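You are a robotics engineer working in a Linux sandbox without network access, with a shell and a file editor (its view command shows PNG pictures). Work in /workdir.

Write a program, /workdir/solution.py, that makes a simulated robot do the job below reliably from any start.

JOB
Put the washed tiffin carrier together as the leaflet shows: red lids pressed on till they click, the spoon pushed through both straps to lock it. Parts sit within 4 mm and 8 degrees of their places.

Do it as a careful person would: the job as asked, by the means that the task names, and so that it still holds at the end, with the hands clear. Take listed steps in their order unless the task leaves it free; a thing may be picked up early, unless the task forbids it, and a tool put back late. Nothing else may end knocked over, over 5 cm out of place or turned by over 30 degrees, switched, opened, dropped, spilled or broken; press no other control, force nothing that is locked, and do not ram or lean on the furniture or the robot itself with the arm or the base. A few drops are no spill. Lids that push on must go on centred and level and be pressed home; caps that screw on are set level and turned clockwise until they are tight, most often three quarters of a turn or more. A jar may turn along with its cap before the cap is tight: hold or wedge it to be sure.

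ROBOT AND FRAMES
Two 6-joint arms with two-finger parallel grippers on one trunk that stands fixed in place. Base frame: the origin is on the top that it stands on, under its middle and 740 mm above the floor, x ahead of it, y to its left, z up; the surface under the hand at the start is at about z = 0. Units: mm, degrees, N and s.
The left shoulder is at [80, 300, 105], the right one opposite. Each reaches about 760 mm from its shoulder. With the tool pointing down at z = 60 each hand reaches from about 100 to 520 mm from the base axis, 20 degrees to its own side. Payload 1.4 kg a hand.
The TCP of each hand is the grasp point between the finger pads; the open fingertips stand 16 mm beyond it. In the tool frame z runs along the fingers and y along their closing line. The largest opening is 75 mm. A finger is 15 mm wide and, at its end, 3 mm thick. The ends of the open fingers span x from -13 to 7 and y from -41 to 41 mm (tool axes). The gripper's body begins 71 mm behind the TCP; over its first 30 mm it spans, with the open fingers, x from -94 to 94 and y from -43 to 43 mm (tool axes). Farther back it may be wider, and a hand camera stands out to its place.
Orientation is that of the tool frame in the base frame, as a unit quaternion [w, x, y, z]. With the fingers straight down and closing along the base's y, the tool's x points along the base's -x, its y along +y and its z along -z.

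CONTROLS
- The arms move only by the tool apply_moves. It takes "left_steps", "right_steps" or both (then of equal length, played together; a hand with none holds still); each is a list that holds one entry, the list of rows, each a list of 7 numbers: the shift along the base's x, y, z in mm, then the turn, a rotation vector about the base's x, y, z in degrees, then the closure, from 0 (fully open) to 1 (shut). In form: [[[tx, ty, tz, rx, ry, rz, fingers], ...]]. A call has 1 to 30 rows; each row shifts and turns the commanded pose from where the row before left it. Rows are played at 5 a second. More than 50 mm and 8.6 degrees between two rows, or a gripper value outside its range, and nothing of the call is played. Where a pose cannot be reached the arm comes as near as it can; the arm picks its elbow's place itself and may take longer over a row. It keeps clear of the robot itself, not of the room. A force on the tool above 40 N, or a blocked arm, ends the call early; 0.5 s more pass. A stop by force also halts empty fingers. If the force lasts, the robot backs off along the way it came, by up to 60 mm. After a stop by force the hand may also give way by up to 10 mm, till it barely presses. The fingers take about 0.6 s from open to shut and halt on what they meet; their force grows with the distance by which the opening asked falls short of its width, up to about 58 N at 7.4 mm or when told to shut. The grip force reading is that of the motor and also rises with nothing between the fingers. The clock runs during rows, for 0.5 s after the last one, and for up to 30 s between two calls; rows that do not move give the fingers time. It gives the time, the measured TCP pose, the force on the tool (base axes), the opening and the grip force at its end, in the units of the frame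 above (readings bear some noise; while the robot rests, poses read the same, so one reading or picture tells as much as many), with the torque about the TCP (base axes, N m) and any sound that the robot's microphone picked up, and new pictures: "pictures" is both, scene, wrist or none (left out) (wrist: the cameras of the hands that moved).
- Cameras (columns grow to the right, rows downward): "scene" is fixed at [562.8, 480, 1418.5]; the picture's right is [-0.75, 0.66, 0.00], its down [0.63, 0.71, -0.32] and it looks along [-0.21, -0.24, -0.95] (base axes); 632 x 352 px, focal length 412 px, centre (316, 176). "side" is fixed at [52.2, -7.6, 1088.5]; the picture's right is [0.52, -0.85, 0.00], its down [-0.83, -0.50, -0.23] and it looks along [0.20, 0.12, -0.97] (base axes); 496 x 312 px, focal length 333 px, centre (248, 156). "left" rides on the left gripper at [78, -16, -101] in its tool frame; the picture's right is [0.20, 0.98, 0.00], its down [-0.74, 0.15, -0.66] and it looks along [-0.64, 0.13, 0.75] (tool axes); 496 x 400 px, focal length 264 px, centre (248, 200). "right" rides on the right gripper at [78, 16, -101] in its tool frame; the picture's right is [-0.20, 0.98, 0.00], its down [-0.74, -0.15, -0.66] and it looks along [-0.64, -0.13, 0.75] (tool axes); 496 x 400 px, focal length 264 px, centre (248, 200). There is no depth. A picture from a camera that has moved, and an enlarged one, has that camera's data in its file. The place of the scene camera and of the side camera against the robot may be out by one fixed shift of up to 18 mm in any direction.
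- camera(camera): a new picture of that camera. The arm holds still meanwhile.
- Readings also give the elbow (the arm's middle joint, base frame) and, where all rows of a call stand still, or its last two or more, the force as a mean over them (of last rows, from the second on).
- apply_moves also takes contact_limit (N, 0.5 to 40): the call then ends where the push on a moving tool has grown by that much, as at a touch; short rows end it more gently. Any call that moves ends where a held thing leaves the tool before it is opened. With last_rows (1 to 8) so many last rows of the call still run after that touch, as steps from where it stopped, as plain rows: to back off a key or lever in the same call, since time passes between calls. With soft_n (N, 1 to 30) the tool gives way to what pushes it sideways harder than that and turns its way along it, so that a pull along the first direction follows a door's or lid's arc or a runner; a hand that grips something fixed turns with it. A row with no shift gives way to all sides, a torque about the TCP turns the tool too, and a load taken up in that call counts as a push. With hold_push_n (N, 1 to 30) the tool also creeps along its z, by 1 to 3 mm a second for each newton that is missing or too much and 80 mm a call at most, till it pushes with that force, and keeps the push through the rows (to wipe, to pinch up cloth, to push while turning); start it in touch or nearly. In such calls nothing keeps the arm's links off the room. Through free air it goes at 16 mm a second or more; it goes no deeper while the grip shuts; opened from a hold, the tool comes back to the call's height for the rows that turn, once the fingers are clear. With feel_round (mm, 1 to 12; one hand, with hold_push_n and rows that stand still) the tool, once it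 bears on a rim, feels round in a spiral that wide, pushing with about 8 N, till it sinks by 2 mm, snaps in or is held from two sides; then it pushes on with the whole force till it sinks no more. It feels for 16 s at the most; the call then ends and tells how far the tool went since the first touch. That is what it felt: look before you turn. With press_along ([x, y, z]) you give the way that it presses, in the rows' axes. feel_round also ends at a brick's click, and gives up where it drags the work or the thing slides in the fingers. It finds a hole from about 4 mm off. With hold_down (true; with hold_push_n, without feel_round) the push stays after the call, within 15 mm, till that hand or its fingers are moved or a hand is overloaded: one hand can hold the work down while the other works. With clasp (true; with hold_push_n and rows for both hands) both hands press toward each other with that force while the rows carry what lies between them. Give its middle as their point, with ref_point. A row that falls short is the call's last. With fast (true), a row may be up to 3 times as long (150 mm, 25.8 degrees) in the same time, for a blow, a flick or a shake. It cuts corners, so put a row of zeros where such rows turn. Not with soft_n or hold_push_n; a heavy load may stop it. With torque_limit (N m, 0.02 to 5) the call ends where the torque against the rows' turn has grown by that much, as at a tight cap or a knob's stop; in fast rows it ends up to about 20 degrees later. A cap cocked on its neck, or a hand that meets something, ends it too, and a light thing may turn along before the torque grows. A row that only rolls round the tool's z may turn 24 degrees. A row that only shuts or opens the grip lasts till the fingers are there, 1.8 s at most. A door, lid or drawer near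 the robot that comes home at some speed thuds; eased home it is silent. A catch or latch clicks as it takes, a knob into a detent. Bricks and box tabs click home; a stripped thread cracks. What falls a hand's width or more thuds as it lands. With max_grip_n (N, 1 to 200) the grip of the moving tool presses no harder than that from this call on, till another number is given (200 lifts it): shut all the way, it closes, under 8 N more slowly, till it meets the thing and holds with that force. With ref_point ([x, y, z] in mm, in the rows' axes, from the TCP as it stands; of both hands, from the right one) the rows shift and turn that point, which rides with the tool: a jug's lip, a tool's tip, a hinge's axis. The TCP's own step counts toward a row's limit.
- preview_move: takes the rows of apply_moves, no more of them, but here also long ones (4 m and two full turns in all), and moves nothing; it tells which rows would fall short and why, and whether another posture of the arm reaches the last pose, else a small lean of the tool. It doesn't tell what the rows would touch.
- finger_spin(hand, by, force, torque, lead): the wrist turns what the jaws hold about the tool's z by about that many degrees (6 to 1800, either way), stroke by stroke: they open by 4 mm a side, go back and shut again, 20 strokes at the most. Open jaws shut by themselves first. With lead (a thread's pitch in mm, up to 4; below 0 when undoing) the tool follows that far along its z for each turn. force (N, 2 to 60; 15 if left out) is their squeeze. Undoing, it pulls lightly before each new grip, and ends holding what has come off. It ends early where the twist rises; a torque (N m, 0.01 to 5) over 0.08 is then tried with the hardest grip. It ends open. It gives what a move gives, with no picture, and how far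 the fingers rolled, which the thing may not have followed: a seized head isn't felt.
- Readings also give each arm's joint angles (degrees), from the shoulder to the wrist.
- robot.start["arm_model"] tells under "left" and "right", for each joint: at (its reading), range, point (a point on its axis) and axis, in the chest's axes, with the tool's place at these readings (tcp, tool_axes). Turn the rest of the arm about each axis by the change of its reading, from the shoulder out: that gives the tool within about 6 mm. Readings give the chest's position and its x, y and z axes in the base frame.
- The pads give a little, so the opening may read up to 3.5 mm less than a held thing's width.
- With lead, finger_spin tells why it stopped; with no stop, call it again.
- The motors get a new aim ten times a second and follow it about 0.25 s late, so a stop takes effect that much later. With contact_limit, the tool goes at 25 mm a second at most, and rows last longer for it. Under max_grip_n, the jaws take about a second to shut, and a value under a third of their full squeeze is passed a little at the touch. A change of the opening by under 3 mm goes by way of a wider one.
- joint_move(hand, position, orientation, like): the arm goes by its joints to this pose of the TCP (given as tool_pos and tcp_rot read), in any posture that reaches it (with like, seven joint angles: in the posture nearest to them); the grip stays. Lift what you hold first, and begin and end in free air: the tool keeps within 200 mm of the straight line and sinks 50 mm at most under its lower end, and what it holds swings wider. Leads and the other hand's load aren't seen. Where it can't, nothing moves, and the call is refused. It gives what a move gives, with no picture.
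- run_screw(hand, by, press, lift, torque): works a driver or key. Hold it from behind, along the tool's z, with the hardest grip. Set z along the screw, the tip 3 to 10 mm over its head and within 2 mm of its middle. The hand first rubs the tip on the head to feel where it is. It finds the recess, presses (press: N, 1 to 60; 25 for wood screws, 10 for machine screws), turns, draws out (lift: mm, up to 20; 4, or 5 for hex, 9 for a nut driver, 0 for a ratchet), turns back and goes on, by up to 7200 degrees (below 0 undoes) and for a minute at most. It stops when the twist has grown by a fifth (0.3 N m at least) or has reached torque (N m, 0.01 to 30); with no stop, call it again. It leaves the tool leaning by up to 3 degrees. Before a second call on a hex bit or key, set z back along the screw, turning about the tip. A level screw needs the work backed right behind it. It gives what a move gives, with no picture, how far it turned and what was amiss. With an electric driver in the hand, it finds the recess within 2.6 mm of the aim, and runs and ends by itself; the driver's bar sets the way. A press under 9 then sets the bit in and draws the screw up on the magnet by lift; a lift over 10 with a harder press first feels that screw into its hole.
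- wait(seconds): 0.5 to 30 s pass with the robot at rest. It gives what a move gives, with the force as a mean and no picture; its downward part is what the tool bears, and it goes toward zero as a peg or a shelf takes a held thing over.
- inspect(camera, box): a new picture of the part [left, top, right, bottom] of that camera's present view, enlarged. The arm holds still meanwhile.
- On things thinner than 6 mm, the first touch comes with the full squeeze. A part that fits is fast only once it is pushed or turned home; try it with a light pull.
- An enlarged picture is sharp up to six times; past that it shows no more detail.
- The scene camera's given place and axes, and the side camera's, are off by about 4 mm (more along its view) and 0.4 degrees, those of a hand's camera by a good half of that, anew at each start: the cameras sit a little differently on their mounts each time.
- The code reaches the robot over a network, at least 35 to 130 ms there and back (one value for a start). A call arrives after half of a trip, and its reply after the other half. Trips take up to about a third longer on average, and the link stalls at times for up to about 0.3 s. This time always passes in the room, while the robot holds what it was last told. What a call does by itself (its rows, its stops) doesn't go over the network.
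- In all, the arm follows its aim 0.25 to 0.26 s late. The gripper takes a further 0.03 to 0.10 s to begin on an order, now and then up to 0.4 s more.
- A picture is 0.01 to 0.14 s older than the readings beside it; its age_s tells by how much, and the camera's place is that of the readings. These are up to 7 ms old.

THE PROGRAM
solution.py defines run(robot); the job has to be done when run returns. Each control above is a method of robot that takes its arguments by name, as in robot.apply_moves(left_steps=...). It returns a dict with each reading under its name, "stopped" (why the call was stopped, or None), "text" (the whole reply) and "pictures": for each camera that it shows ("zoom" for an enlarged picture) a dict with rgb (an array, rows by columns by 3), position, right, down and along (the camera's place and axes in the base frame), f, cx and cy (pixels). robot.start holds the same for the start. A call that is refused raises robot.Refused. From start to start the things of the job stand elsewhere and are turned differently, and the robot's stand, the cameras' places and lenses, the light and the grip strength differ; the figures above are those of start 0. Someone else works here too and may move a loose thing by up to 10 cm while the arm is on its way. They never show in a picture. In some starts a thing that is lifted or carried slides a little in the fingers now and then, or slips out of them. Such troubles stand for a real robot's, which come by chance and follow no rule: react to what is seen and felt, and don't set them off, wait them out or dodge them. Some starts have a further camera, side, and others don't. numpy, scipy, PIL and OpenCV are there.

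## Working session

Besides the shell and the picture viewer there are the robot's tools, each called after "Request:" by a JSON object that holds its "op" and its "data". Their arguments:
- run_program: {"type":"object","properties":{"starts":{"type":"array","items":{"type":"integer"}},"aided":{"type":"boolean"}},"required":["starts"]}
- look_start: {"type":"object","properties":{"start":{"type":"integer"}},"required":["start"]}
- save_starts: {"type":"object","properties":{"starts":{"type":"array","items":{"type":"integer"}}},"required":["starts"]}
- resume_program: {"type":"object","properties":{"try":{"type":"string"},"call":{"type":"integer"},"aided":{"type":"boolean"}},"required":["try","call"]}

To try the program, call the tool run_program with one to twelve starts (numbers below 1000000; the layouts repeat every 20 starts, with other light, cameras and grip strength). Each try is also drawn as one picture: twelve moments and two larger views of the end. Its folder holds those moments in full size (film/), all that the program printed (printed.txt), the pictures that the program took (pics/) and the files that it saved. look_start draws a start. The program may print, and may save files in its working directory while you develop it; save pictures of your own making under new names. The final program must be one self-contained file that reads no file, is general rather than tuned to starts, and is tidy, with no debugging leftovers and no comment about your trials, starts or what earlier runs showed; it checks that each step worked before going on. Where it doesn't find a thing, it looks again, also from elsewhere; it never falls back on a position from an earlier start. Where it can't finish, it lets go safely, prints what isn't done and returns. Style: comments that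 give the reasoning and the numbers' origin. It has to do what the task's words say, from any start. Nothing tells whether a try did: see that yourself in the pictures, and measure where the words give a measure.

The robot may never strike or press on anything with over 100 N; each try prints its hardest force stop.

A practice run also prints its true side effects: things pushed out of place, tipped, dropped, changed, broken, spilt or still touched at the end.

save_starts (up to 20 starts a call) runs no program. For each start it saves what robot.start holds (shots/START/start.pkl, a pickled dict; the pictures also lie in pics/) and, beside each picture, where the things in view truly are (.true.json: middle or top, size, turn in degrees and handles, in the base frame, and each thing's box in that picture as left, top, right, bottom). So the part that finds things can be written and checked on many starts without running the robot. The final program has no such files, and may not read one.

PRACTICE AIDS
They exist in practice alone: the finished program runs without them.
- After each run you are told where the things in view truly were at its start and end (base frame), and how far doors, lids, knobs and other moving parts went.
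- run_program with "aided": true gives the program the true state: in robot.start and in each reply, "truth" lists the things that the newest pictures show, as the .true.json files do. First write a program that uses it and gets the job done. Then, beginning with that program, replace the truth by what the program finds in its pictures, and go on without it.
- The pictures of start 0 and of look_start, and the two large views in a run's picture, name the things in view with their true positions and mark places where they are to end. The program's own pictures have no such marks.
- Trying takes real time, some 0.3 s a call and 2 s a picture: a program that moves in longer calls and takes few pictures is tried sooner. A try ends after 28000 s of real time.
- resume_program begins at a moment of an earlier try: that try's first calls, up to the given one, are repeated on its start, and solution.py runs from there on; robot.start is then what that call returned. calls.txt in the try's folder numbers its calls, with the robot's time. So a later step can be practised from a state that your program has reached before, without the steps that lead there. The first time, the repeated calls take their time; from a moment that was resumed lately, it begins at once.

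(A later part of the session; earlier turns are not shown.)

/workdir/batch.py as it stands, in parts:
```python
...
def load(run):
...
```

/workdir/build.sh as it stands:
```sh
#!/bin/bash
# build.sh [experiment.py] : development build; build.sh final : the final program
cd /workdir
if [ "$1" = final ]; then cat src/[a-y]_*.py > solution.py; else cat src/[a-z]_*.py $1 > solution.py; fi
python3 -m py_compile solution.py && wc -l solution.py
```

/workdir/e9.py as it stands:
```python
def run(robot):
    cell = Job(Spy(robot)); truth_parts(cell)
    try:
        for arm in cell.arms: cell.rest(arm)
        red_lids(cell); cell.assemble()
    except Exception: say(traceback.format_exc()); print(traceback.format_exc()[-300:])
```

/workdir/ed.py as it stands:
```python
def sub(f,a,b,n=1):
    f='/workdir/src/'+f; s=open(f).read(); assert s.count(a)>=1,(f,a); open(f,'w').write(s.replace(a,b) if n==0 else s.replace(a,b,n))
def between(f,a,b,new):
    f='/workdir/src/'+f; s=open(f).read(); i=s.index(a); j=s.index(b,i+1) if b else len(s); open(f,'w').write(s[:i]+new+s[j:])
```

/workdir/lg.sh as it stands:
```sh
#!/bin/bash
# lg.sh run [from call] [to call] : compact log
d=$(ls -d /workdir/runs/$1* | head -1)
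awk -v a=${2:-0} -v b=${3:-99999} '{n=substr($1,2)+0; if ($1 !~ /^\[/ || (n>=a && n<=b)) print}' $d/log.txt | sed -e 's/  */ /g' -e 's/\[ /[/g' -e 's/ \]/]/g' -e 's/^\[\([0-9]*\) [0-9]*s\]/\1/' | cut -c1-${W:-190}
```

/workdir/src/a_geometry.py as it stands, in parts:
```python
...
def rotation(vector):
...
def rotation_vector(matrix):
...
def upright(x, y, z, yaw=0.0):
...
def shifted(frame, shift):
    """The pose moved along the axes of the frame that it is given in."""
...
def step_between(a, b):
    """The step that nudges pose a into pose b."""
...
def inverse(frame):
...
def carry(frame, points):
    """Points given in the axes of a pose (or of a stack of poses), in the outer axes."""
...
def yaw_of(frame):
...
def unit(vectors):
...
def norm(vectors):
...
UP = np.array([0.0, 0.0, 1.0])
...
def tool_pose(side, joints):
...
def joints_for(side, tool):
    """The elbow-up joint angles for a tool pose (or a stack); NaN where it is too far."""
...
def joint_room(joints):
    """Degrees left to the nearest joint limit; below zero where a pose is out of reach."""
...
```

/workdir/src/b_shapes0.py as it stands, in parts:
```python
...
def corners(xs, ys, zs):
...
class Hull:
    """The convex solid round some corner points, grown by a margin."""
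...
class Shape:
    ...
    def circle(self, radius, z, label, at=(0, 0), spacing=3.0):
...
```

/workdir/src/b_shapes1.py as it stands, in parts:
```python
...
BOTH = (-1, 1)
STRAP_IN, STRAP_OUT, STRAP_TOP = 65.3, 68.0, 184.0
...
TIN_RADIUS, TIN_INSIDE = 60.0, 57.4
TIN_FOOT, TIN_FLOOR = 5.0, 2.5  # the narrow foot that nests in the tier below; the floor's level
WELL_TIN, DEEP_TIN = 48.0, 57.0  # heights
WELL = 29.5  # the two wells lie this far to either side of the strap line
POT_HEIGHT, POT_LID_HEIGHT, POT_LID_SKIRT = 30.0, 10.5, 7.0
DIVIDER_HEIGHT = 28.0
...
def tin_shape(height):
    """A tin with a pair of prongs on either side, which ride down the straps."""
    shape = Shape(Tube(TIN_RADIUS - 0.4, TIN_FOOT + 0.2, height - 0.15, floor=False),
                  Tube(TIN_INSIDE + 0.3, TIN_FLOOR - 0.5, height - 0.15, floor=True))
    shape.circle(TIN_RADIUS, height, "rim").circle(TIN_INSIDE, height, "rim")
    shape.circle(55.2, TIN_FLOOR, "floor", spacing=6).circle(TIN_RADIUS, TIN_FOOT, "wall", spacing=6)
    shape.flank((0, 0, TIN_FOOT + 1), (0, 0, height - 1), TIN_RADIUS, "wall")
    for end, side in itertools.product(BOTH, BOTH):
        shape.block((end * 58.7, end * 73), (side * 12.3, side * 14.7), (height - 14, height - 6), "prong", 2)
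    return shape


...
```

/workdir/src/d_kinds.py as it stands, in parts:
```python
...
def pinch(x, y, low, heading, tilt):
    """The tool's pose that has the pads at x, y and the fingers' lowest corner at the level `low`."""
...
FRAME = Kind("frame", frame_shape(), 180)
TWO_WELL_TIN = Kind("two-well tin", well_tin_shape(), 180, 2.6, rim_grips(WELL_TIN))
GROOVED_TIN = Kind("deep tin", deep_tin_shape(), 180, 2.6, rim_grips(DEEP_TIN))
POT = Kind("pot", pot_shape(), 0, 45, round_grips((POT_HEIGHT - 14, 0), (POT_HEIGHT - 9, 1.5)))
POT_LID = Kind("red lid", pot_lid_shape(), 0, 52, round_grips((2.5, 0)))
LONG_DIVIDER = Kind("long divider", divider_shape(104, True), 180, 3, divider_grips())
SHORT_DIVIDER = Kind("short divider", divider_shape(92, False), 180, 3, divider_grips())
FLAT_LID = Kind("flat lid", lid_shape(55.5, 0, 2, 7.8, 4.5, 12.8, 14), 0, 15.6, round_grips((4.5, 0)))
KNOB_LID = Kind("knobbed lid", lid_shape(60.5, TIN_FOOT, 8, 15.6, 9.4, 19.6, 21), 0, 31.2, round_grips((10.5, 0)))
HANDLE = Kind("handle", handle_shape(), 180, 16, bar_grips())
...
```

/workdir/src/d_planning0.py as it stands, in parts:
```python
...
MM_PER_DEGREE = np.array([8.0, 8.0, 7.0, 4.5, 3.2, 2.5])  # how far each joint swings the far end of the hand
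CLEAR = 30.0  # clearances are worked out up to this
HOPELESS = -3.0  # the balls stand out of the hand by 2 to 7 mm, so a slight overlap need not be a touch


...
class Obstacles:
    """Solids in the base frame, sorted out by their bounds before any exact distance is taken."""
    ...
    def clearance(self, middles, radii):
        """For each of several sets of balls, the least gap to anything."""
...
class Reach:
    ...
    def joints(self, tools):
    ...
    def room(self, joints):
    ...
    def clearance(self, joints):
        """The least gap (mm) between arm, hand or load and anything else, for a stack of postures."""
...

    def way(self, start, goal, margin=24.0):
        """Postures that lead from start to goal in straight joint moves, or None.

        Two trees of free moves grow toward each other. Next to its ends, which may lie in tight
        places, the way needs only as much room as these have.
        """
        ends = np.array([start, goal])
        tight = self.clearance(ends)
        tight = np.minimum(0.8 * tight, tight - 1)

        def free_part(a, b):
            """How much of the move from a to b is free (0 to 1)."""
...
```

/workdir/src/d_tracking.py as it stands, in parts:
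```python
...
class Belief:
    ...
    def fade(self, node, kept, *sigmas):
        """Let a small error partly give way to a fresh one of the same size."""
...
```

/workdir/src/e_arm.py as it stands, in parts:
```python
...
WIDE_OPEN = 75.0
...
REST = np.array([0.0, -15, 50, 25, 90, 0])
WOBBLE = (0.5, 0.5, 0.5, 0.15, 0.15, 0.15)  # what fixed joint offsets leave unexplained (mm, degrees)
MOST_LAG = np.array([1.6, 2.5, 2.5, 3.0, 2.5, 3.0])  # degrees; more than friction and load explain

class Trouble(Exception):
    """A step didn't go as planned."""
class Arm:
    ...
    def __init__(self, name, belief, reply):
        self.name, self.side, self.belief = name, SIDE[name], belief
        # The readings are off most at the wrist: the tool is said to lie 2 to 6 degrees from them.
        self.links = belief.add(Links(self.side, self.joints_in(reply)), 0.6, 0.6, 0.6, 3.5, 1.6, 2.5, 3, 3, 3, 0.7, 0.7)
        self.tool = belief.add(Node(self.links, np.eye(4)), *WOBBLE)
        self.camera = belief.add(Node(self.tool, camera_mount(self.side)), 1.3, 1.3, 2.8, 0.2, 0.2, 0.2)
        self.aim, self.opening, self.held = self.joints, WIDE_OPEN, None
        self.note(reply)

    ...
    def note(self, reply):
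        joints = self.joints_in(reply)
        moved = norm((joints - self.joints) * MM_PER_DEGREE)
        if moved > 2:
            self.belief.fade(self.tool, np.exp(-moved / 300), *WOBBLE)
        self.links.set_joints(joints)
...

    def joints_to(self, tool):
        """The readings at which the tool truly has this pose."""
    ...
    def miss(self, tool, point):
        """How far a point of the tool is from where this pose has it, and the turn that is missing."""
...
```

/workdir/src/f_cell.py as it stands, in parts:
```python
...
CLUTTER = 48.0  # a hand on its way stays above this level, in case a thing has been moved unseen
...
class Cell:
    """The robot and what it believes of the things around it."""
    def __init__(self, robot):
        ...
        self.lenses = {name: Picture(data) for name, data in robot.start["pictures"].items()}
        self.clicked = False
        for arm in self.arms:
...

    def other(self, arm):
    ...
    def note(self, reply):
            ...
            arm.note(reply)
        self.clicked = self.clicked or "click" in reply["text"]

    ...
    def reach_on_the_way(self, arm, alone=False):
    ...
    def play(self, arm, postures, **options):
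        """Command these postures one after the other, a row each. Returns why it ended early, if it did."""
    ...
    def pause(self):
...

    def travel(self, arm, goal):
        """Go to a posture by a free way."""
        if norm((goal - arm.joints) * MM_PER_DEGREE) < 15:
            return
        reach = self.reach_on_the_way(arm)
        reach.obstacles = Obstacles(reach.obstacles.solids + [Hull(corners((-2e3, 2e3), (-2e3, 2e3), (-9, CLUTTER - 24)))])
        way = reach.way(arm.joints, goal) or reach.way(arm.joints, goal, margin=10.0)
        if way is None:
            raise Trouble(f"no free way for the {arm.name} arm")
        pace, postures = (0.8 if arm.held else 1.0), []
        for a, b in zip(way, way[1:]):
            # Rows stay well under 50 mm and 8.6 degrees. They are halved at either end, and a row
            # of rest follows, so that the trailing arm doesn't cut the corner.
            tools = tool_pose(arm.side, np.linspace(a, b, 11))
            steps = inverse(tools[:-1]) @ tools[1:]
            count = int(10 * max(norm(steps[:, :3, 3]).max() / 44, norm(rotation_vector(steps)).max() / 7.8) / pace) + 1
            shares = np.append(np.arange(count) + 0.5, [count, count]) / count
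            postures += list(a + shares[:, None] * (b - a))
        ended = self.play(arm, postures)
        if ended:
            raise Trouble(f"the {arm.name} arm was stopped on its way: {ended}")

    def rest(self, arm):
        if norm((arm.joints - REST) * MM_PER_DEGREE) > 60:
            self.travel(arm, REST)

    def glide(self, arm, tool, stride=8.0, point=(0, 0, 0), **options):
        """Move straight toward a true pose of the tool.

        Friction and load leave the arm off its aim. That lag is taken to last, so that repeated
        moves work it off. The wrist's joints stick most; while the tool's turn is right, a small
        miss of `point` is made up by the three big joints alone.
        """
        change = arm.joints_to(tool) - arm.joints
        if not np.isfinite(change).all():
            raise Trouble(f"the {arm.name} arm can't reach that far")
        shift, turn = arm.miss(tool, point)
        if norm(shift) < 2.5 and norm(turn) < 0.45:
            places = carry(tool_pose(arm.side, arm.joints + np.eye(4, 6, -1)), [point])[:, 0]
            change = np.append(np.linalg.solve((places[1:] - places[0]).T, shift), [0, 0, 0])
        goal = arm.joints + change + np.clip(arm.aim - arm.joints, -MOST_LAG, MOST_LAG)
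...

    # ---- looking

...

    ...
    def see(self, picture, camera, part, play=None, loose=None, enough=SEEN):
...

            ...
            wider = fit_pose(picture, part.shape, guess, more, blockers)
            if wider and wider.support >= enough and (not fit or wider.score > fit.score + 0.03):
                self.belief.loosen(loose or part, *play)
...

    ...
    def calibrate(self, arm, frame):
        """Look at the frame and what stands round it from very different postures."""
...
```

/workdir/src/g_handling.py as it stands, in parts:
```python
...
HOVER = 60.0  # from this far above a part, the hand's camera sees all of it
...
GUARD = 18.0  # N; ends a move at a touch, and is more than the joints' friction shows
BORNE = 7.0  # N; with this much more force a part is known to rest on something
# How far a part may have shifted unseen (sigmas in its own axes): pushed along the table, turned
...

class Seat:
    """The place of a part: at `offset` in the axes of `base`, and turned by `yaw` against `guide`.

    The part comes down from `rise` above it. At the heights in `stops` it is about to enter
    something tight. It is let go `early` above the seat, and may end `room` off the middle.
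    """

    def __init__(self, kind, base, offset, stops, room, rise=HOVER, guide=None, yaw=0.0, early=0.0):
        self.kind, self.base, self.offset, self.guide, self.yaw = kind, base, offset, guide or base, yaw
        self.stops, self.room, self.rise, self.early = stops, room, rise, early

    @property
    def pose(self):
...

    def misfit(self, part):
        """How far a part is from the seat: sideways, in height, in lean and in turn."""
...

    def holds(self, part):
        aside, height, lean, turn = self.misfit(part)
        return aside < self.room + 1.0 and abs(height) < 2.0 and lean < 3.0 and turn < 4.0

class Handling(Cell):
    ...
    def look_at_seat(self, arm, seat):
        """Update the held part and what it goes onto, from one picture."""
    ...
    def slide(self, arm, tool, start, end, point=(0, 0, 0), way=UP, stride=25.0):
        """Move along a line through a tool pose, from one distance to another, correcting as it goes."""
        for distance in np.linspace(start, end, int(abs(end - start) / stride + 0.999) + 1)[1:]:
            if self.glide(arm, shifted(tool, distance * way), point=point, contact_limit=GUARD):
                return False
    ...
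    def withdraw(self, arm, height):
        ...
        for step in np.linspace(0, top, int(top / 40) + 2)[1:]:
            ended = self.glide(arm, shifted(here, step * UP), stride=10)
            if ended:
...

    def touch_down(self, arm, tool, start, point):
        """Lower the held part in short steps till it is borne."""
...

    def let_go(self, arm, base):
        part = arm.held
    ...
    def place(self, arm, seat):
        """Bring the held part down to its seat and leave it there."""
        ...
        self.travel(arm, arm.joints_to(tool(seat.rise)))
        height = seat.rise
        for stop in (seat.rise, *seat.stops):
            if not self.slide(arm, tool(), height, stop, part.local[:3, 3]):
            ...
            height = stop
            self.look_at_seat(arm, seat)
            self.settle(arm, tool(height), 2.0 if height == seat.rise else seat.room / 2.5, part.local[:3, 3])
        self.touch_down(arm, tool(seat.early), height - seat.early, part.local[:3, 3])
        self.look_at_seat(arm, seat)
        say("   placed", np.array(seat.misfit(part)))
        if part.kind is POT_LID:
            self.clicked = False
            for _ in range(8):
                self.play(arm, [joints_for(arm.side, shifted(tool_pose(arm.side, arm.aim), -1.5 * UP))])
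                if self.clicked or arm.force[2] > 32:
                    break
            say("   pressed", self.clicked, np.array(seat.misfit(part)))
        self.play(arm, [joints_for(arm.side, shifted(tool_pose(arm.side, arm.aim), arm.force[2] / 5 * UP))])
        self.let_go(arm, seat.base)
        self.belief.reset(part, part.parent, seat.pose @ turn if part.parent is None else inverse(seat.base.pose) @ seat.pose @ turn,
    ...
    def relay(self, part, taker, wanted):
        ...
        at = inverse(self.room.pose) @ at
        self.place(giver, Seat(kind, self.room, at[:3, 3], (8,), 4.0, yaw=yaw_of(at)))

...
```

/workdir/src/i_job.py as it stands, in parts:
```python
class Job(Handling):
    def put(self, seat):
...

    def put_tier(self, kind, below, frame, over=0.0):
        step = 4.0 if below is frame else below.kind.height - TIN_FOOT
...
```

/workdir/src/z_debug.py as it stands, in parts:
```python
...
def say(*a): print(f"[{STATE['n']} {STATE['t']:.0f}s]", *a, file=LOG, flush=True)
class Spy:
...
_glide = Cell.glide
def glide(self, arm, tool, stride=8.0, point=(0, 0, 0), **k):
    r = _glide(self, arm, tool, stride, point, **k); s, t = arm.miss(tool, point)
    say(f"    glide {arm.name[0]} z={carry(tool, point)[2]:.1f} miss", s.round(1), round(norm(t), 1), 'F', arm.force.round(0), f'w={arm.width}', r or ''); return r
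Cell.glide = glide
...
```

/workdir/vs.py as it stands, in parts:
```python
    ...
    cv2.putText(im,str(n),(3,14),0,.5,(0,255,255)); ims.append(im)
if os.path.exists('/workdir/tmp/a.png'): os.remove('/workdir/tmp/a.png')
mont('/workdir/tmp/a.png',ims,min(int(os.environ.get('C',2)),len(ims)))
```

```bash
cd /workdir
cat > e10.py <<'E'
def run(robot):
    cell = Cell(Spy(robot)); L, R = cell.arms; rng = np.random.default_rng(0); data = []
    for arm, T in ((L, pinch(300, 200, 120, -60, 10)), (R, pinch(330, -100, 150, 70, 35))):
        cell.travel(arm, arm.joints_to(T)); home = arm.aim.copy(); cell.pause()
        def go(tag, rows):
            a, q = arm.aim.copy(), arm.joints.copy(); cell.play(arm, rows); q1 = arm.joints.copy(); q2 = q1
            if len(data) % 3 == 0: cell.pause(); q2 = arm.joints.copy()
            data.append((arm.side, tag, a, q, arm.aim.copy(), q1, q2, arm.force))
        for k in range(6): go('zero', [arm.aim])
        for k in range(40): go('big', [arm.aim + np.r_[rng.normal(size=3) * rng.choice([.1, .25]) - .15 * (arm.aim - home)[:3], 0, 0, 0]])
        for k in range(40): go('wrist', [arm.aim + np.r_[0, 0, 0, rng.normal(size=3) * rng.choice([.3, .8]) - .25 * (arm.aim - home)[3:]]])
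        for k in range(20):
            a = arm.aim + rng.normal(size=6) * [.3, .3, .3, .6, .6, .6] - .3 * (arm.aim - home); amp = np.array([0, 0, 0, 1., 1., 1.])
            go('dither', [a + amp * s for s in (1.2, -1, .8, -.6, .4, -.2, 0)])
        cell.rest(arm)
    pickle.dump(data, open('steps.pkl', 'wb'))
E
./build.sh e10.py
```

```text
1858 solution.py
```

Request:
{"op": "run_program", "data": {"starts": [1], "aided": true}}

```text
start 1: the program ran to its end; ended at 310 s after 289 calls; force stops 0; side effects: none; picture: runs/014_start1/film.png
truly, at the start (base frame, mm): tiffin frame middle [350.0, 150.0, 92.0], turned -90.0 degrees; two-well tin middle [290.0, 330.0, 28.0], turned -50.0 degrees; pickle pot middle [246.0, 113.0, 15.0], turned 122.0 degrees; pickle pot middle [72.0, 89.0, 15.0], turned -161.0 degrees; two-well tin middle [290.0, 490.0, 28.0], turned -50.0 degrees; pickle pot middle [295.0, -141.0, 19.0], turned -90.0 degrees; pickle pot middle [212.0, -373.0, 15.0], turned 88.0 degrees; deep grooved tin middle [450.0, 330.0, 33.0], turned -50.0 degrees; long divider middle [495.0, -180.0, 18.0], turned -90.0 degrees; short divider middle [445.0, -180.0, 18.0], turned -90.0 degrees; flat inner lid middle [629.0, -222.0, 7.0], turned 123.0 degrees; black-knobbed lid middle [450.0, 490.0, 15.0], turned -90.0 degrees; carrying handle middle [340.0, -287.0, 32.0], turned 0.0 degrees; locking spoon middle [235.0, -90.0, 14.0], turned -90.0 degrees; pickle pot lid middle [368.0, 15.0, 9.0], turned -90.0 degrees; pickle pot lid middle [161.0, 118.0, 5.0], turned -108.0 degrees
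truly, at the end (base frame, mm): tiffin frame middle [336.0, 155.0, 92.0], turned -72.0 degrees; two-well tin middle [290.0, 330.0, 28.0], turned -50.0 degrees; pickle pot middle [246.0, 113.0, 15.0], turned 122.0 degrees; pickle pot middle [72.0, 89.0, 15.0], turned -161.0 degrees; two-well tin middle [290.0, 490.0, 28.0], turned -50.0 degrees; pickle pot middle [295.0, -141.0, 19.0], turned -90.0 degrees; pickle pot middle [212.0, -373.0, 15.0], turned 88.0 degrees; deep grooved tin middle [450.0, 330.0, 33.0], turned -50.0 degrees; long divider middle [495.0, -180.0, 18.0], turned -90.0 degrees; short divider middle [445.0, -180.0, 18.0], turned -90.0 degrees; flat inner lid middle [629.0, -222.0, 7.0], turned 123.0 degrees; black-knobbed lid middle [450.0, 490.0, 15.0], turned -90.0 degrees; carrying handle middle [340.0, -287.0, 32.0], turned 0.0 degrees; locking spoon middle [235.0, -90.0, 14.0], turned -90.0 degrees; pickle pot lid middle [368.0, 15.0, 9.0], turned -90.0 degrees; pickle pot lid middle [161.0, 118.0, 5.0], turned -108.0 degrees
```

```bash
cd /workdir && cat > tmp/st.py <<'E'
import sys; sys.path.insert(0,'/workdir')
from vt import *
D=pickle.load(open('/workdir/runs/014_start1/steps.pkl','rb'))
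im=np.full((900,1500,3),255,np.uint8)
for si,side in enumerate((1,-1)):
    d=[x for x in D if x[0]==side]
    A=np.array([x[4] for x in d]); Q=np.array([x[6] for x in d]); Q1=np.array([x[5] for x in d]); A0=np.array([x[2] for x in d]); Q0=np.array([x[3] for x in d]); tag=np.array([x[1] for x in d])
    print(side,'posture',Q[0],'lag mean',(A-Q).mean(0))
    for t in ('zero','big','wrist','dither'):
        m=tag==t; print(' ',t,'lag sd',(A-Q)[m].std(0),'dq sd',(Q-Q0)[m].std(0),'tcp move sd',(tool_pose(side,Q[m])-tool_pose(side,Q0[m]))[:,:3,3].std(0))
    print('  creep in pause',np.sqrt(((Q-Q1)**2).sum(0)/(np.abs(Q-Q1).sum(1)>0).sum()))
    for j in range(6):
        x0,y0=(j%3)*500,(si*2+j//3)*225; sc=80 if j<3 else 45
        for arr,col in ((A[:,j]-A[:,j].mean(),(255,0,0)),(Q[:,j]-Q[:,j].mean(),(0,0,255))):
            cv2.polylines(im,[np.c_[x0+np.arange(len(arr))*4.6,y0+112-arr*sc].astype(np.int32)],False,col,1,cv2.LINE_AA)
        cv2.putText(im,f'{side} J{j+1}',(x0+3,y0+14),0,.5,(0,0,0))
cv2.imwrite('/workdir/tmp/a.png',im)
E
rm -f tmp/a.png; python3 tmp/st.py
```

```text
1 posture [ 24.22  -2.53 103.53  71.18  84.78 -34.82] lag mean [-0.01 -0.06 -0.   -0.04 -0.36 -0.11]
  zero lag sd [0.01 0.01 0.01 0.   0.   0.01] dq sd [0.01 0.   0.   0.   0.   0.01] tcp move sd [0.04 0.04 0.  ]
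  big lag sd [0.1  0.2  0.22 0.09 0.06 0.15] dq sd [0.21 0.17 0.19 0.06 0.05 0.08] tcp move sd [0.86 0.8  0.79]
  wrist lag sd [0.12 0.1  0.16 0.44 0.42 0.42] dq sd [0.16 0.09 0.13 0.56 0.43 0.43] tcp move sd [2.   1.78 0.41]
  dither lag sd [0.14 0.1  0.13 0.13 0.26 0.15] dq sd [0.35 0.22 0.4  0.59 0.57 0.7 ] tcp move sd [2.49 2.31 1.72]
  creep in pause [0.06 0.07 0.06 0.1  0.11 0.07]
-1 posture [ 29.53  -4.5  102.73  54.38  68.66 -34.32] lag mean [-0.04 -0.06  0.05 -0.21 -0.24 -0.13]
  zero lag sd [0.04 0.05 0.05 0.07 0.07 0.03] dq sd [0.03 0.04 0.05 0.06 0.06 0.03] tcp move sd [0.   0.04 0.05]
  big lag sd [0.15 0.18 0.24 0.08 0.11 0.12] dq sd [0.2  0.15 0.3  0.09 0.08 0.09] tcp move sd [1.18 1.03 1.4 ]
  wrist lag sd [0.09 0.09 0.13 0.43 0.45 0.39] dq sd [0.11 0.1  0.14 0.26 0.34 0.37] tcp move sd [0.99 1.16 0.7 ]
  dither lag sd [0.13 0.12 0.14 0.21 0.2  0.14] dq sd [0.38 0.32 0.38 0.47 0.41 0.66] tcp move sd [2.66 2.17 2.2 ]
  creep in pause [0.04 0.06 0.07 0.07 0.07 0.07]
```

View /workdir/tmp/a.png

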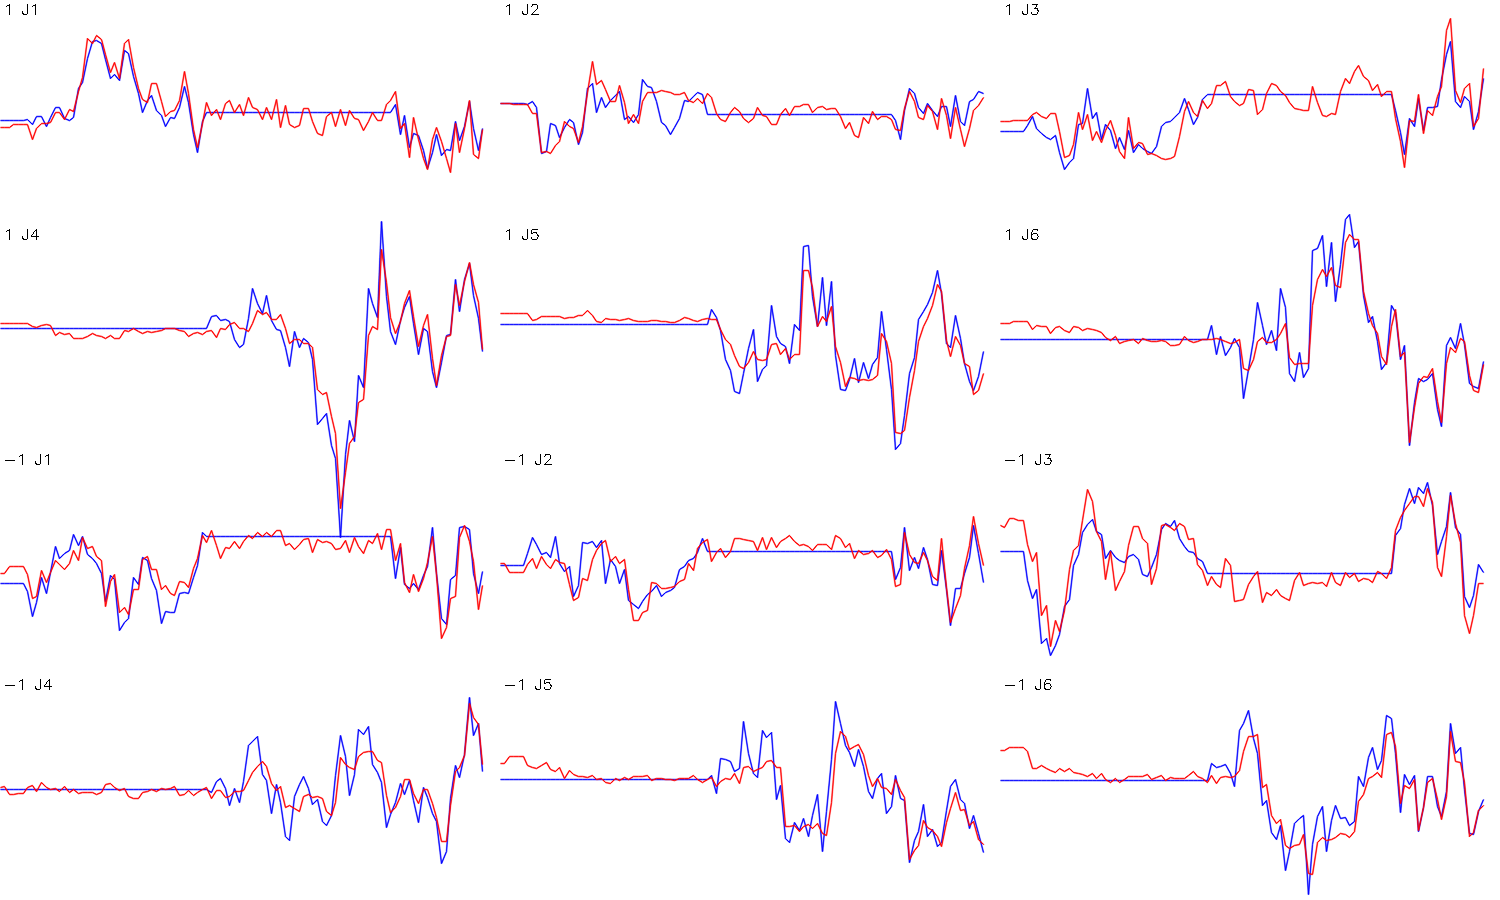

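```bash
cd /workdir && cat > tmp/st2.py <<'E'
import sys; sys.path.insert(0,'/workdir')
from vt import *
D=pickle.load(open('/workdir/runs/014_start1/steps.pkl','rb'))
for side in (1,-1):
  for t,js in (('big',(0,1,2)),('wrist',(3,4,5)),('wrist',(0,1,2))):
    d=[x for x in D if x[0]==side and x[1]==t]
    for j in js:
        da=np.array([x[4][j]-x[2][j] for x in d]); lag=np.array([x[2][j]-x[3][j] for x in d]); dq=np.array([x[6][j]-x[3][j] for x in d])
        X=np.c_[da,lag,np.ones(len(d))]; c=np.linalg.lstsq(X,dq,rcond=None)[0]
        e=lag+da; best=min(((dq-np.sign(e)*np.maximum(np.abs(e)-b,0)).std(),b) for b in np.arange(0,1,.02))
        print(side,t,j+1,'lin',c,'res',(dq-X@c).std().round(3),'| 1:1 res',(dq-da).std().round(3),'| deadband',np.round(best,3))
  d=[x for x in D if x[0]==side and x[1]=='big']
  for x in d[10:26]: print('   aim step',(tool_pose(side,x[4])-tool_pose(side,x[2]))[:3,3].round(1),'lag',(tool_pose(side,x[2])-tool_pose(side,x[3]))[:3,3].round(1),'moved',(tool_pose(side,x[6])-tool_pose(side,x[3]))[:3,3].round(1), x[7])
E
python3 tmp/st2.py
```

```text
1 big 1 lin [0.94 0.54 0.04] res 0.091 | 1:1 res 0.107 | deadband [0.1  0.04]
1 big 2 lin [0.55 0.28 0.04] res 0.12 | 1:1 res 0.166 | deadband [0.14 0.3 ]
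1 big 3 lin [ 0.73  0.21 -0.01] res 0.12 | 1:1 res 0.137 | deadband [0.15 0.22]
1 wrist 4 lin [0.61 0.43 0.02] res 0.168 | 1:1 res 0.422 | deadband [0.14 0.58]
1 wrist 5 lin [0.52 0.46 0.12] res 0.203 | 1:1 res 0.481 | deadband [0.2  0.56]
1 wrist 6 lin [0.5  0.55 0.  ] res 0.162 | 1:1 res 0.555 | deadband [0.17 0.54]
1 wrist 1 lin [ 0.    0.87 -0.02] res 0.119 | 1:1 res 0.158 | deadband [0.12 0.  ]
1 wrist 2 lin [0.   0.41 0.02] res 0.079 | 1:1 res 0.092 | deadband [0.08 0.12]
1 wrist 3 lin [ 0.    0.32 -0.  ] res 0.119 | 1:1 res 0.13 | deadband [0.13 0.14]
   aim step [-0.2 -0.1 -0.1] lag [-0.1 -0.7  0.2] moved [-0.1  0.1 -0.5] [ 2.6 -0.3  1.8]
   aim step [-2.4 -0.7 -0.7] lag [-0.2 -0.8  0.7] moved [-1.9 -0.2 -1. ] [ 4.2 -1.   2.7]
   aim step [-0.1 -0.3 -0.7] lag [-0.7 -1.4  1. ] moved [ 0.6 -1.1  0.1] [-2.2  1.7 -1.6]
   aim step [-1.9 -0.6 -4.2] lag [-1.4 -0.6  0.1] moved [-1.4 -1.5 -2.6] [1.  1.4 2.8]
   aim step [ 1.1 -1.6  1.4] lag [-1.8  0.3 -1.4] moved [ 1.1 -0.5 -0.2] [-1.2 -0.2 -1.1]
   aim step [-0.5  0.1  1.2] lag [-1.9 -0.7  0.2] moved [-0.7 -0.6  0.7] [ 3.8 -1.6  1.5]
   aim step [ 1.4 -0.4  0.6] lag [-1.6  0.   0.7] moved [ 0.7 -0.1  0.4] [-2.7  1.  -2.6]
   aim step [-0.4  1.1 -0.3] lag [-1.  -0.3  0.9] moved [ 0.1  1.3 -0.2] [ 4.3 -2.   1.3]
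   aim step [ 0.8  0.8 -0. ] lag [-1.5 -0.5  0.8] moved [-0.3  1.2  0.1] [ 2.3 -2.4  2.5]
   aim step [ 0.8 -0.6  0.7] lag [-0.4 -0.9  0.7] moved [ 0.6 -1.   0.8] [-1.3  0.2 -3. ]
   aim step [-0.3  0.6 -0.8] lag [-0.3 -0.5  0.6] moved [1.2 0.5 0. ] [-3.2  0.7 -2.3]
   aim step [-0.3 -1.8  2.1] lag [-1.8 -0.4 -0.2] moved [-1.2 -1.6  1.3] [ 2.5 -1.2  2.2]
   aim step [-0.8  0.6 -1.2] lag [-0.9 -0.6  0.6] moved [-2.   0.8 -1.1] [ 3.6 -0.5  3.3]
   aim step [1.5 0.7 1.5] lag [ 0.3 -0.8  0.6] moved [1.8 0.7 1.2] [-1.9  1.2 -2.5]
   aim step [ 0.1  1.  -0.8] lag [ 0.  -0.8  0.9] moved [0.4 1.1 0.1] [ 0.4 -0.9 -0.3]
   aim step [ 0.8  0.8 -1.7] lag [-0.3 -0.9 -0.1] moved [ 0.5  0.4 -1.1] [-4.2  0.4 -1.8]
-1 big 1 lin [0.77 0.27 0.03] res 0.08 | 1:1 res 0.103 | deadband [0.1  0.14]
-1 big 2 lin [0.36 0.48 0.  ] res 0.116 | 1:1 res 0.2 | deadband [0.14 0.34]
-1 big 3 lin [1.   0.37 0.01] res 0.184 | 1:1 res 0.203 | deadband [0.22 0.1 ]
-1 wrist 4 lin [0.32 0.39 0.07] res 0.149 | 1:1 res 0.449 | deadband [0.17 0.56]
-1 wrist 5 lin [0.39 0.47 0.06] res 0.174 | 1:1 res 0.502 | deadband [0.15 0.7 ]
-1 wrist 6 lin [ 0.48  0.5  -0.03] res 0.165 | 1:1 res 0.429 | deadband [0.1  0.52]
-1 wrist 1 lin [ 0.    0.74 -0.01] res 0.089 | 1:1 res 0.11 | deadband [0.09 0.04]
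-1 wrist 2 lin [0.   0.65 0.07] res 0.082 | 1:1 res 0.099 | deadband [0.08 0.06]
-1 wrist 3 lin [ 0.    0.61 -0.1 ] res 0.121 | 1:1 res 0.144 | deadband [0.13 0.  ]
   aim step [-2.4  0.  -0.5] lag [0.7 2.4 1.4] moved [-1.8  0.3 -0.4] [3.1 1.8 1.8]
   aim step [ 0.2 -0.8 -1.5] lag [0.2 2.1 1.3] moved [ 0.5 -0.4 -0.4] [ 0.1 -0.1  0.5]
   aim step [-0.8  0.4 -4.5] lag [-0.1  1.7  0.2] moved [-1.7  0.9 -3.1] [ 0.5 -0.7  2.6]
   aim step [ 0.4 -1.2 -0.5] lag [ 0.8  1.2 -1.2] moved [-0.8 -1.3 -2.1] [-1.9 -1.3 -0.2]
   aim step [ 0.1 -0.4 -0.5] lag [2.1 1.2 0.4] moved [ 0.6  0.4 -0.6] [-4.5 -1.6 -2.5]
   aim step [ 0.6 -0.1  1.3] lag [1.5 0.5 0.5] moved [1.8 0.4 1.7] [-4.9 -2.  -2.6]
   aim step [ 0.7 -0.5 -0.2] lag [0.3 0.  0. ] moved [ 0.5 -0.   0.2] [-4.2 -2.3 -2.1]
   aim step [ 1.6 -1.4  4.6] lag [ 0.4 -0.5 -0.3] moved [ 2.7 -2.1  2.3] [-0.5  1.1 -2.2]
   aim step [-1.1  1.5 -2.2] lag [-0.7  0.3  1.9] moved [-2.4  0.8 -0.6] [-0.8 -0.8 -2.8]
   aim step [ 0.4 -0.1  1. ] lag [0.6 1.  0.3] moved [1.7 1.2 2.5] [-3.1 -2.5 -3.1]
   aim step [ 2.1 -3.   1.4] lag [-0.7 -0.4 -1.2] moved [ 1.4 -2.3 -0. ] [3.3 2.6 1.9]
   aim step [-0.1  0.6 -0.8] lag [-0.1 -1.1  0.2] moved [-0.7 -0.1 -1.1] [3.8 1.3 2.1]
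   aim step [-0.7 -0.1  1.7] lag [ 0.5 -0.4  0.5] moved [-0.5 -0.7  0.4] [2.5 3.1 2.5]
   aim step [-1.9  2.3  0.1] lag [0.3 0.2 1.7] moved [-1.9  0.8  0.7] [3.8 1.  2.1]
   aim step [ 0.4 -0.3  0.6] lag [0.3 1.7 1.2] moved [0. 0. 0.] [3.9 1.9 1.4]
   aim step [-0.5  1.9  0.6] lag [0.7 1.4 1.8] moved [-1.2  1.8  0.2] [-0.2 -1.4 -1.4]
```

```bash
cd /workdir
python3 - <<'E'
from ed import *
sub('e_arm.py','MOST_LAG = np.array([1.6, 2.5, 2.5, 3.0, 2.5, 3.0])  # degrees; more than friction and load explain','''STICKING = np.array([0.1, 0.2, 0.2, 0.5, 0.5, 0.5])  # degrees by which friction holds each joint back
MOST_SAG = 2.0  # degrees; more than a joint gives under the weight of arm and part''')
sub('e_arm.py','self.aim, self.opening, self.held = self.joints, WIDE_OPEN, None','self.aim, self.sag, self.opening, self.held = self.joints, np.zeros(6), WIDE_OPEN, None')
sub('e_arm.py','''        if moved > 2:
            self.belief.fade(self.tool, np.exp(-moved / 300), *WOBBLE)''','''        if moved > 1.5:
            self.belief.fade(self.tool, np.exp(-(moved + 20) / 300), *WOBBLE)''')
sub('f_cell.py','''self.clicked = self.clicked or "click" in reply["text"]''','''self.heard += f" {reply.get('heard') or ''}"''')
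sub('f_cell.py','self.clicked = False','self.heard = ""')
sub('f_cell.py','wider.score > fit.score + 0.03','wider.score > fit.score + 0.06')
between('f_cell.py','    def travel','    # ---- looking','''    def travel(self, arm, goal):
        """Go to a posture by a free way."""
        if norm((goal - arm.joints) * MM_PER_DEGREE) < 15:
            return
        reach = self.reach_on_the_way(arm)
        reach.obstacles = Obstacles(reach.obstacles.solids + [Hull(corners((-2e3, 2e3), (-2e3, 2e3), (-9, CLUTTER - ROOMY)))])
        way = reach.route(arm.joints, goal)
        if way is None:
            raise Trouble(f"no free way for the {arm.name} arm")
        postures = []
        for a, b in zip(way, way[1:]):
            # Rows stay well under 50 mm and 8.6 degrees, and are shorter where there is little room.
            # They are halved at either end, and a row of rest follows, lest the trailing arm cut the corner.
            joints = np.linspace(a, b, 11)
            pace = np.clip(reach.clearance(joints[1:-1]).mean() / ROOMY, 0.3, 0.8 if arm.held else 1.0)
            tools = tool_pose(arm.side, joints)
            steps = inverse(tools[:-1]) @ tools[1:]
            count = int(10 * max(norm(steps[:, :3, 3]).max() / 44, norm(rotation_vector(steps)).max() / 7.8) / pace) + 1
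            shares = np.append(np.arange(count) + 0.5, [count, count]) / count
            postures += list(a + shares[:, None] * (b - a) + arm.sag)
        ended = self.play(arm, postures)
        if ended:
            raise Trouble(f"the {arm.name} arm was stopped on its way: {ended}")

    def rest(self, arm):
        if norm((arm.joints - REST) * MM_PER_DEGREE) > 60:
            self.travel(arm, REST)

    def glide(self, arm, tool, point=(0, 0, 0), slack=0.3, **options):
        """Make a short move toward a true pose of the tool, so that above all `point` gets to its place.

        The wrist's joints stick most, and each of their jerks throws the tool a millimetre off. So
        they stay as they are while they are right within `slack` degrees, and the three big joints
        make up for that. Each joint is aimed ahead by its friction; what is then left is taken for sag.
        """
        exact = arm.joints_to(tool)
        if joint_room(exact) < -4:
            raise Trouble(f"the {arm.name} arm can't reach that far")
        start = arm.joints
        moving = np.abs(exact - start) > [0, 0, 0, slack, slack, slack]
        goal = np.where(moving, exact, start)
        places = carry(tool_pose(arm.side, np.vstack([exact, goal + np.eye(4, 6, -1)])), [point])[:, 0]
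        goal[:3] += np.linalg.solve((places[2:] - places[1]).T, places[0] - places[1])
        ahead = np.clip((goal - start) * [0.25, 0.25, 0.25, 9, 9, 9], -STICKING, STICKING)
        step = step_between(*tool_pose(arm.side, np.array([start, goal])))
        count = int(max(norm(step[:3]) / 8, norm(step[3:]) / 4)) + 1
        ended = self.play(arm, list(np.linspace(start, goal, count + 1)[1:] + ahead + arm.sag), **options)
        if not ended and norm(arm.force) < 8:
            arm.sag = np.clip(arm.sag + 0.4 * moving * (goal - arm.joints), -MOST_SAG, MOST_SAG)
        return ended

    def settle(self, arm, tool, tolerance, point=(0, 0, 0), slack=0.5, tries=6):
        """Glide till a point of the tool is within the tolerance of its place; its height counts half."""
        for _ in range(tries):
            shift, turn = arm.miss(tool, point)
            if norm(shift * (1, 1, 0.5)) < tolerance and norm(turn) < 1.6 * slack:
                return
            ended = self.glide(arm, tool, point, slack)
            if ended:
                raise Trouble(f"the {arm.name} hand was stopped: {ended}")

''')
sub('d_planning0.py','CLEAR = 30.0  # clearances are worked out up to this\n','CLEAR = 30.0  # clearances are worked out up to this\nROOMY = 24.0  # with this much the arm may go at full pace\n')
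sub('d_planning0.py','''    def way(self, start, goal, margin=24.0):''','''    def lead(self, start):
        """Postures that lead out of a tight place, along the straight line of the tool with most room."""
        if self.clearance(start[None])[0] >= ROOMY:
            return [start]
        ways = unit([way for way in itertools.product((-1, 0, 1), (-1, 0, 1), (0, 1)) if any(way)])
        tool = self.tools(start)
        flat = upright(0, 0, 0, yaw_of(tool))[:3, :3]
        joints = self.joints(np.array([[shifted(tool, flat @ way * far) for far in range(10, 170, 10)] for way in ways]))
        gaps = np.full(joints.shape[:2], -np.inf)
        within = self.room(joints) > 1
        gaps[within] = self.clearance(joints[within])
        least = np.minimum.accumulate(gaps, axis=1)
        worths = np.minimum(least, 12) + np.minimum(gaps, ROOMY + 2) / 2 - np.arange(gaps.shape[1]) / 20
        way, far = np.unravel_index(np.argmax(worths), worths.shape)
        if not np.isfinite(worths[way, far]):
            return [start]
        return [start, *joints[way, far % 7:far + 1:7]]

    def route(self, start, goal):
        """Postures that lead from start to goal in straight joint moves, or None."""
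        ends = self.clearance(np.array([start, goal]))
        if self.clearance(np.linspace(start, goal, int(norm((goal - start) * MM_PER_DEGREE) / 10) + 3)).min() >= min(ends.min(), ROOMY) - 1 > 8:
            return [start, goal]
        first, last = self.lead(start), self.lead(goal)
        middle = self.way(first[-1], last[-1], ROOMY) or self.way(first[-1], last[-1], 10.0)
        return middle and first[:-1] + middle + last[-2::-1]

    def way(self, start, goal, margin):''')
sub('d_planning0.py','''        """Postures that lead from start to goal in straight joint moves, or None.

        Two trees''','''        """Postures that lead from start to goal with a margin, or None.

        Two trees''')
sub('b_shapes1.py','TIN_FOOT, TIN_FLOOR = 5.0, 2.5','TIN_FOOT, TIN_FLOOR = 5.0, 4.0')
sub('b_shapes1.py','shape.circle(55.2, TIN_FLOOR, "floor", spacing=6)','shape.circle(55.2, 2.5, "floor", spacing=6)')
sub('z_debug.py','''def glide(self, arm, tool, stride=8.0, point=(0, 0, 0), **k):
    r = _glide(self, arm, tool, stride, point, **k)''','''def glide(self, arm, tool, point=(0, 0, 0), *a, **k):
    r = _glide(self, arm, tool, point, *a, **k)''')
sub('z_debug.py',"""f'w={arm.width}', r or ''""","""r or ''""")
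between('g_handling.py','class Seat:','    @property','''class Seat:
    """The place of a part: at `offset` in the axes of `base`, and turned by `yaw` against `guide`.

    The part comes down from `rise` above it. At the heights in `gates` it enters something tight,
    with `room` to either side. It is let go `early` above the seat.
    """

    def __init__(self, kind, base, offset, gates, room, rise=HOVER, guide=None, yaw=0.0, early=0.0):
        self.kind, self.base, self.offset, self.guide, self.yaw = kind, base, offset, guide or base, yaw
        self.gates, self.room, self.rise, self.early = gates, room, rise, early

''')
sub('g_handling.py','return aside < self.room + 1.0 and abs(height) < 2.0 and lean < 3.0 and turn < 4.0','return aside < 3.3 and abs(height) < 2.5 and lean < 4 and turn < 5')
sub('g_handling.py','shifted(tool, distance * way), point=point, contact_limit','shifted(tool, distance * way), point, contact_limit')
sub('g_handling.py','self.glide(arm, shifted(here, step * UP), stride=10)','self.glide(arm, shifted(here, step * UP))')
sub('g_handling.py','BORNE = 7.0','BORNE = 6.0')
between('g_handling.py','    def touch_down','    def let_go','''    def creep(self, arm, tool, start, end, point, slack, way=UP):
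        """Move the held part on in short steps. Tells if something bore it or stood in its way."""
        free = min(max(arm.force @ way, 2.0), 5.0)  # the joints' friction
        for distance in np.linspace(start, end, int(np.ceil((start - end) / 2.2)) + 1)[1:]:
            goal = shifted(tool, distance * way)
            if self.glide(arm, goal, point, slack) or (arm.force @ way > free + BORNE and arm.miss(goal, point)[0] @ way < -1):
                return True
        return False

    def press(self, arm, force):
        """Push straight down, by aiming ever deeper, till the force is reached."""
        for _ in range(8):
            if arm.force[2] > force or self.play(arm, [joints_for(arm.side, shifted(tool_pose(arm.side, arm.aim), -1.5 * UP))]):
                return

    def enter(self, arm, seat, tool, gate):
        """Bring the held part from just above a gate through it; after the last one, down to its seat."""
        part, point = arm.held, arm.held.local[:3, 3]
        slack = 0.3 if seat.room < 1 else 0.5
        last = gate < seat.early + 10
        for attempt in range(8):
            self.look_at_seat(arm, seat)
            # If it catches again and again, the pictures are a little off: feel round that place.
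            aside = rotation((0, 0, 137.5 * attempt)) @ (0.5 * seat.room * np.sqrt(max(attempt - 1, 0)), 0, 0)
            self.settle(arm, shifted(tool(gate + 3), aside), max(seat.room / 2, 0.5), point, slack)
            self.heard = ""
            borne = self.creep(arm, shifted(tool(), aside), gate + 3, seat.early - 4 if last else gate - 5, point, slack)
            if not borne and not last:
                return gate - 5
            if part.kind is POT_LID:
                self.press(arm, 14 if "snap" in self.heard else 24)
            self.look_at_seat(arm, seat)
            _, height, lean, _ = seat.misfit(part)
            say("   enter", gate, attempt, borne, np.array(seat.misfit(part)), self.heard.strip())
            if "snap" in self.heard if part.kind is POT_LID else last and height < seat.early + 1.6 and lean < 2.5:
                return height
            self.glide(arm, tool(gate + 3), point)
        raise Trouble(f"the {part.kind.name} doesn't go into its place")

''')
between('g_handling.py','        height = seat.rise\n','        self.let_go(arm, seat.base)','''        self.look_at_seat(arm, seat)
        height = seat.rise
        self.settle(arm, tool(height), 2.0, part.local[:3, 3])
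        for gate in seat.gates:
            if not self.slide(arm, tool(), height, gate + 3, part.local[:3, 3]):
                raise Trouble(f"the {part.kind.name} met something on its way down")
            height = self.enter(arm, seat, tool, gate)
        if seat.early:
            self.slide(arm, tool(), height, seat.early, part.local[:3, 3], stride=7)
        elif arm.force[2] > BORNE:
            self.glide(arm, arm.tool.pose)  # takes the load off, or the hand would drop as it opens
''')
sub('g_handling.py','(8,), 4.0, yaw','(3,), 4.0, yaw')
between('i_job.py','    def put_tier','XXX' and None,'''    def put_tier(self, kind, below, frame):
        step = 4.0 if below is frame else below.kind.height - TIN_FOOT
        level = below.place[2] + step
        gates = (STRAP_TOP - level - (kind.height - 14), 6) if kind is not KNOB_LID else (6,)
        return self.put(Seat(kind, below, (0, 0, step), gates, 1.5, STRAP_TOP + 10 - level, frame))

    def fill(self, tin):
        pots = [self.put(Seat(POT, tin, (0, side * WELL, TIN_FLOOR), (3,), 2.2, 65)) for side in BOTH]
        for pot in pots:
            self.put(Seat(POT_LID, pot, (0, 0, POT_HEIGHT - POT_LID_SKIRT), (8,), 1.2))

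    def assemble(self):
        frame = next(part for part in self.parts if part.kind is FRAME)
        for arm in self.arms:
            self.rest(self.other(arm))
            self.calibrate(arm, frame)
        tin = self.put_tier(TWO_WELL_TIN, frame, frame)
        self.fill(tin)
        deep = self.put_tier(GROOVED_TIN, tin, frame)
        self.put(Seat(LONG_DIVIDER, deep, (0, 0, TIN_FLOOR), (28,), 0.7, 75, early=10))
        self.put(Seat(SHORT_DIVIDER, deep, (0, 0, TIN_FLOOR), (28, 3), 0.7, 75, yaw=90))
        self.put(Seat(FLAT_LID, deep, (0, 0, TIN_FLOOR + DIVIDER_HEIGHT), (26, 3), 1.9, 80))
        tin = self.put_tier(TWO_WELL_TIN, deep, frame)
        self.fill(tin)
        lid = self.put_tier(KNOB_LID, tin, frame)
        self.put(Seat(HANDLE, frame, (0, 0, 163), (22, 3), 1.6, 40))
''')
E
./build.sh e9.py
```

```text
1902 solution.py
```

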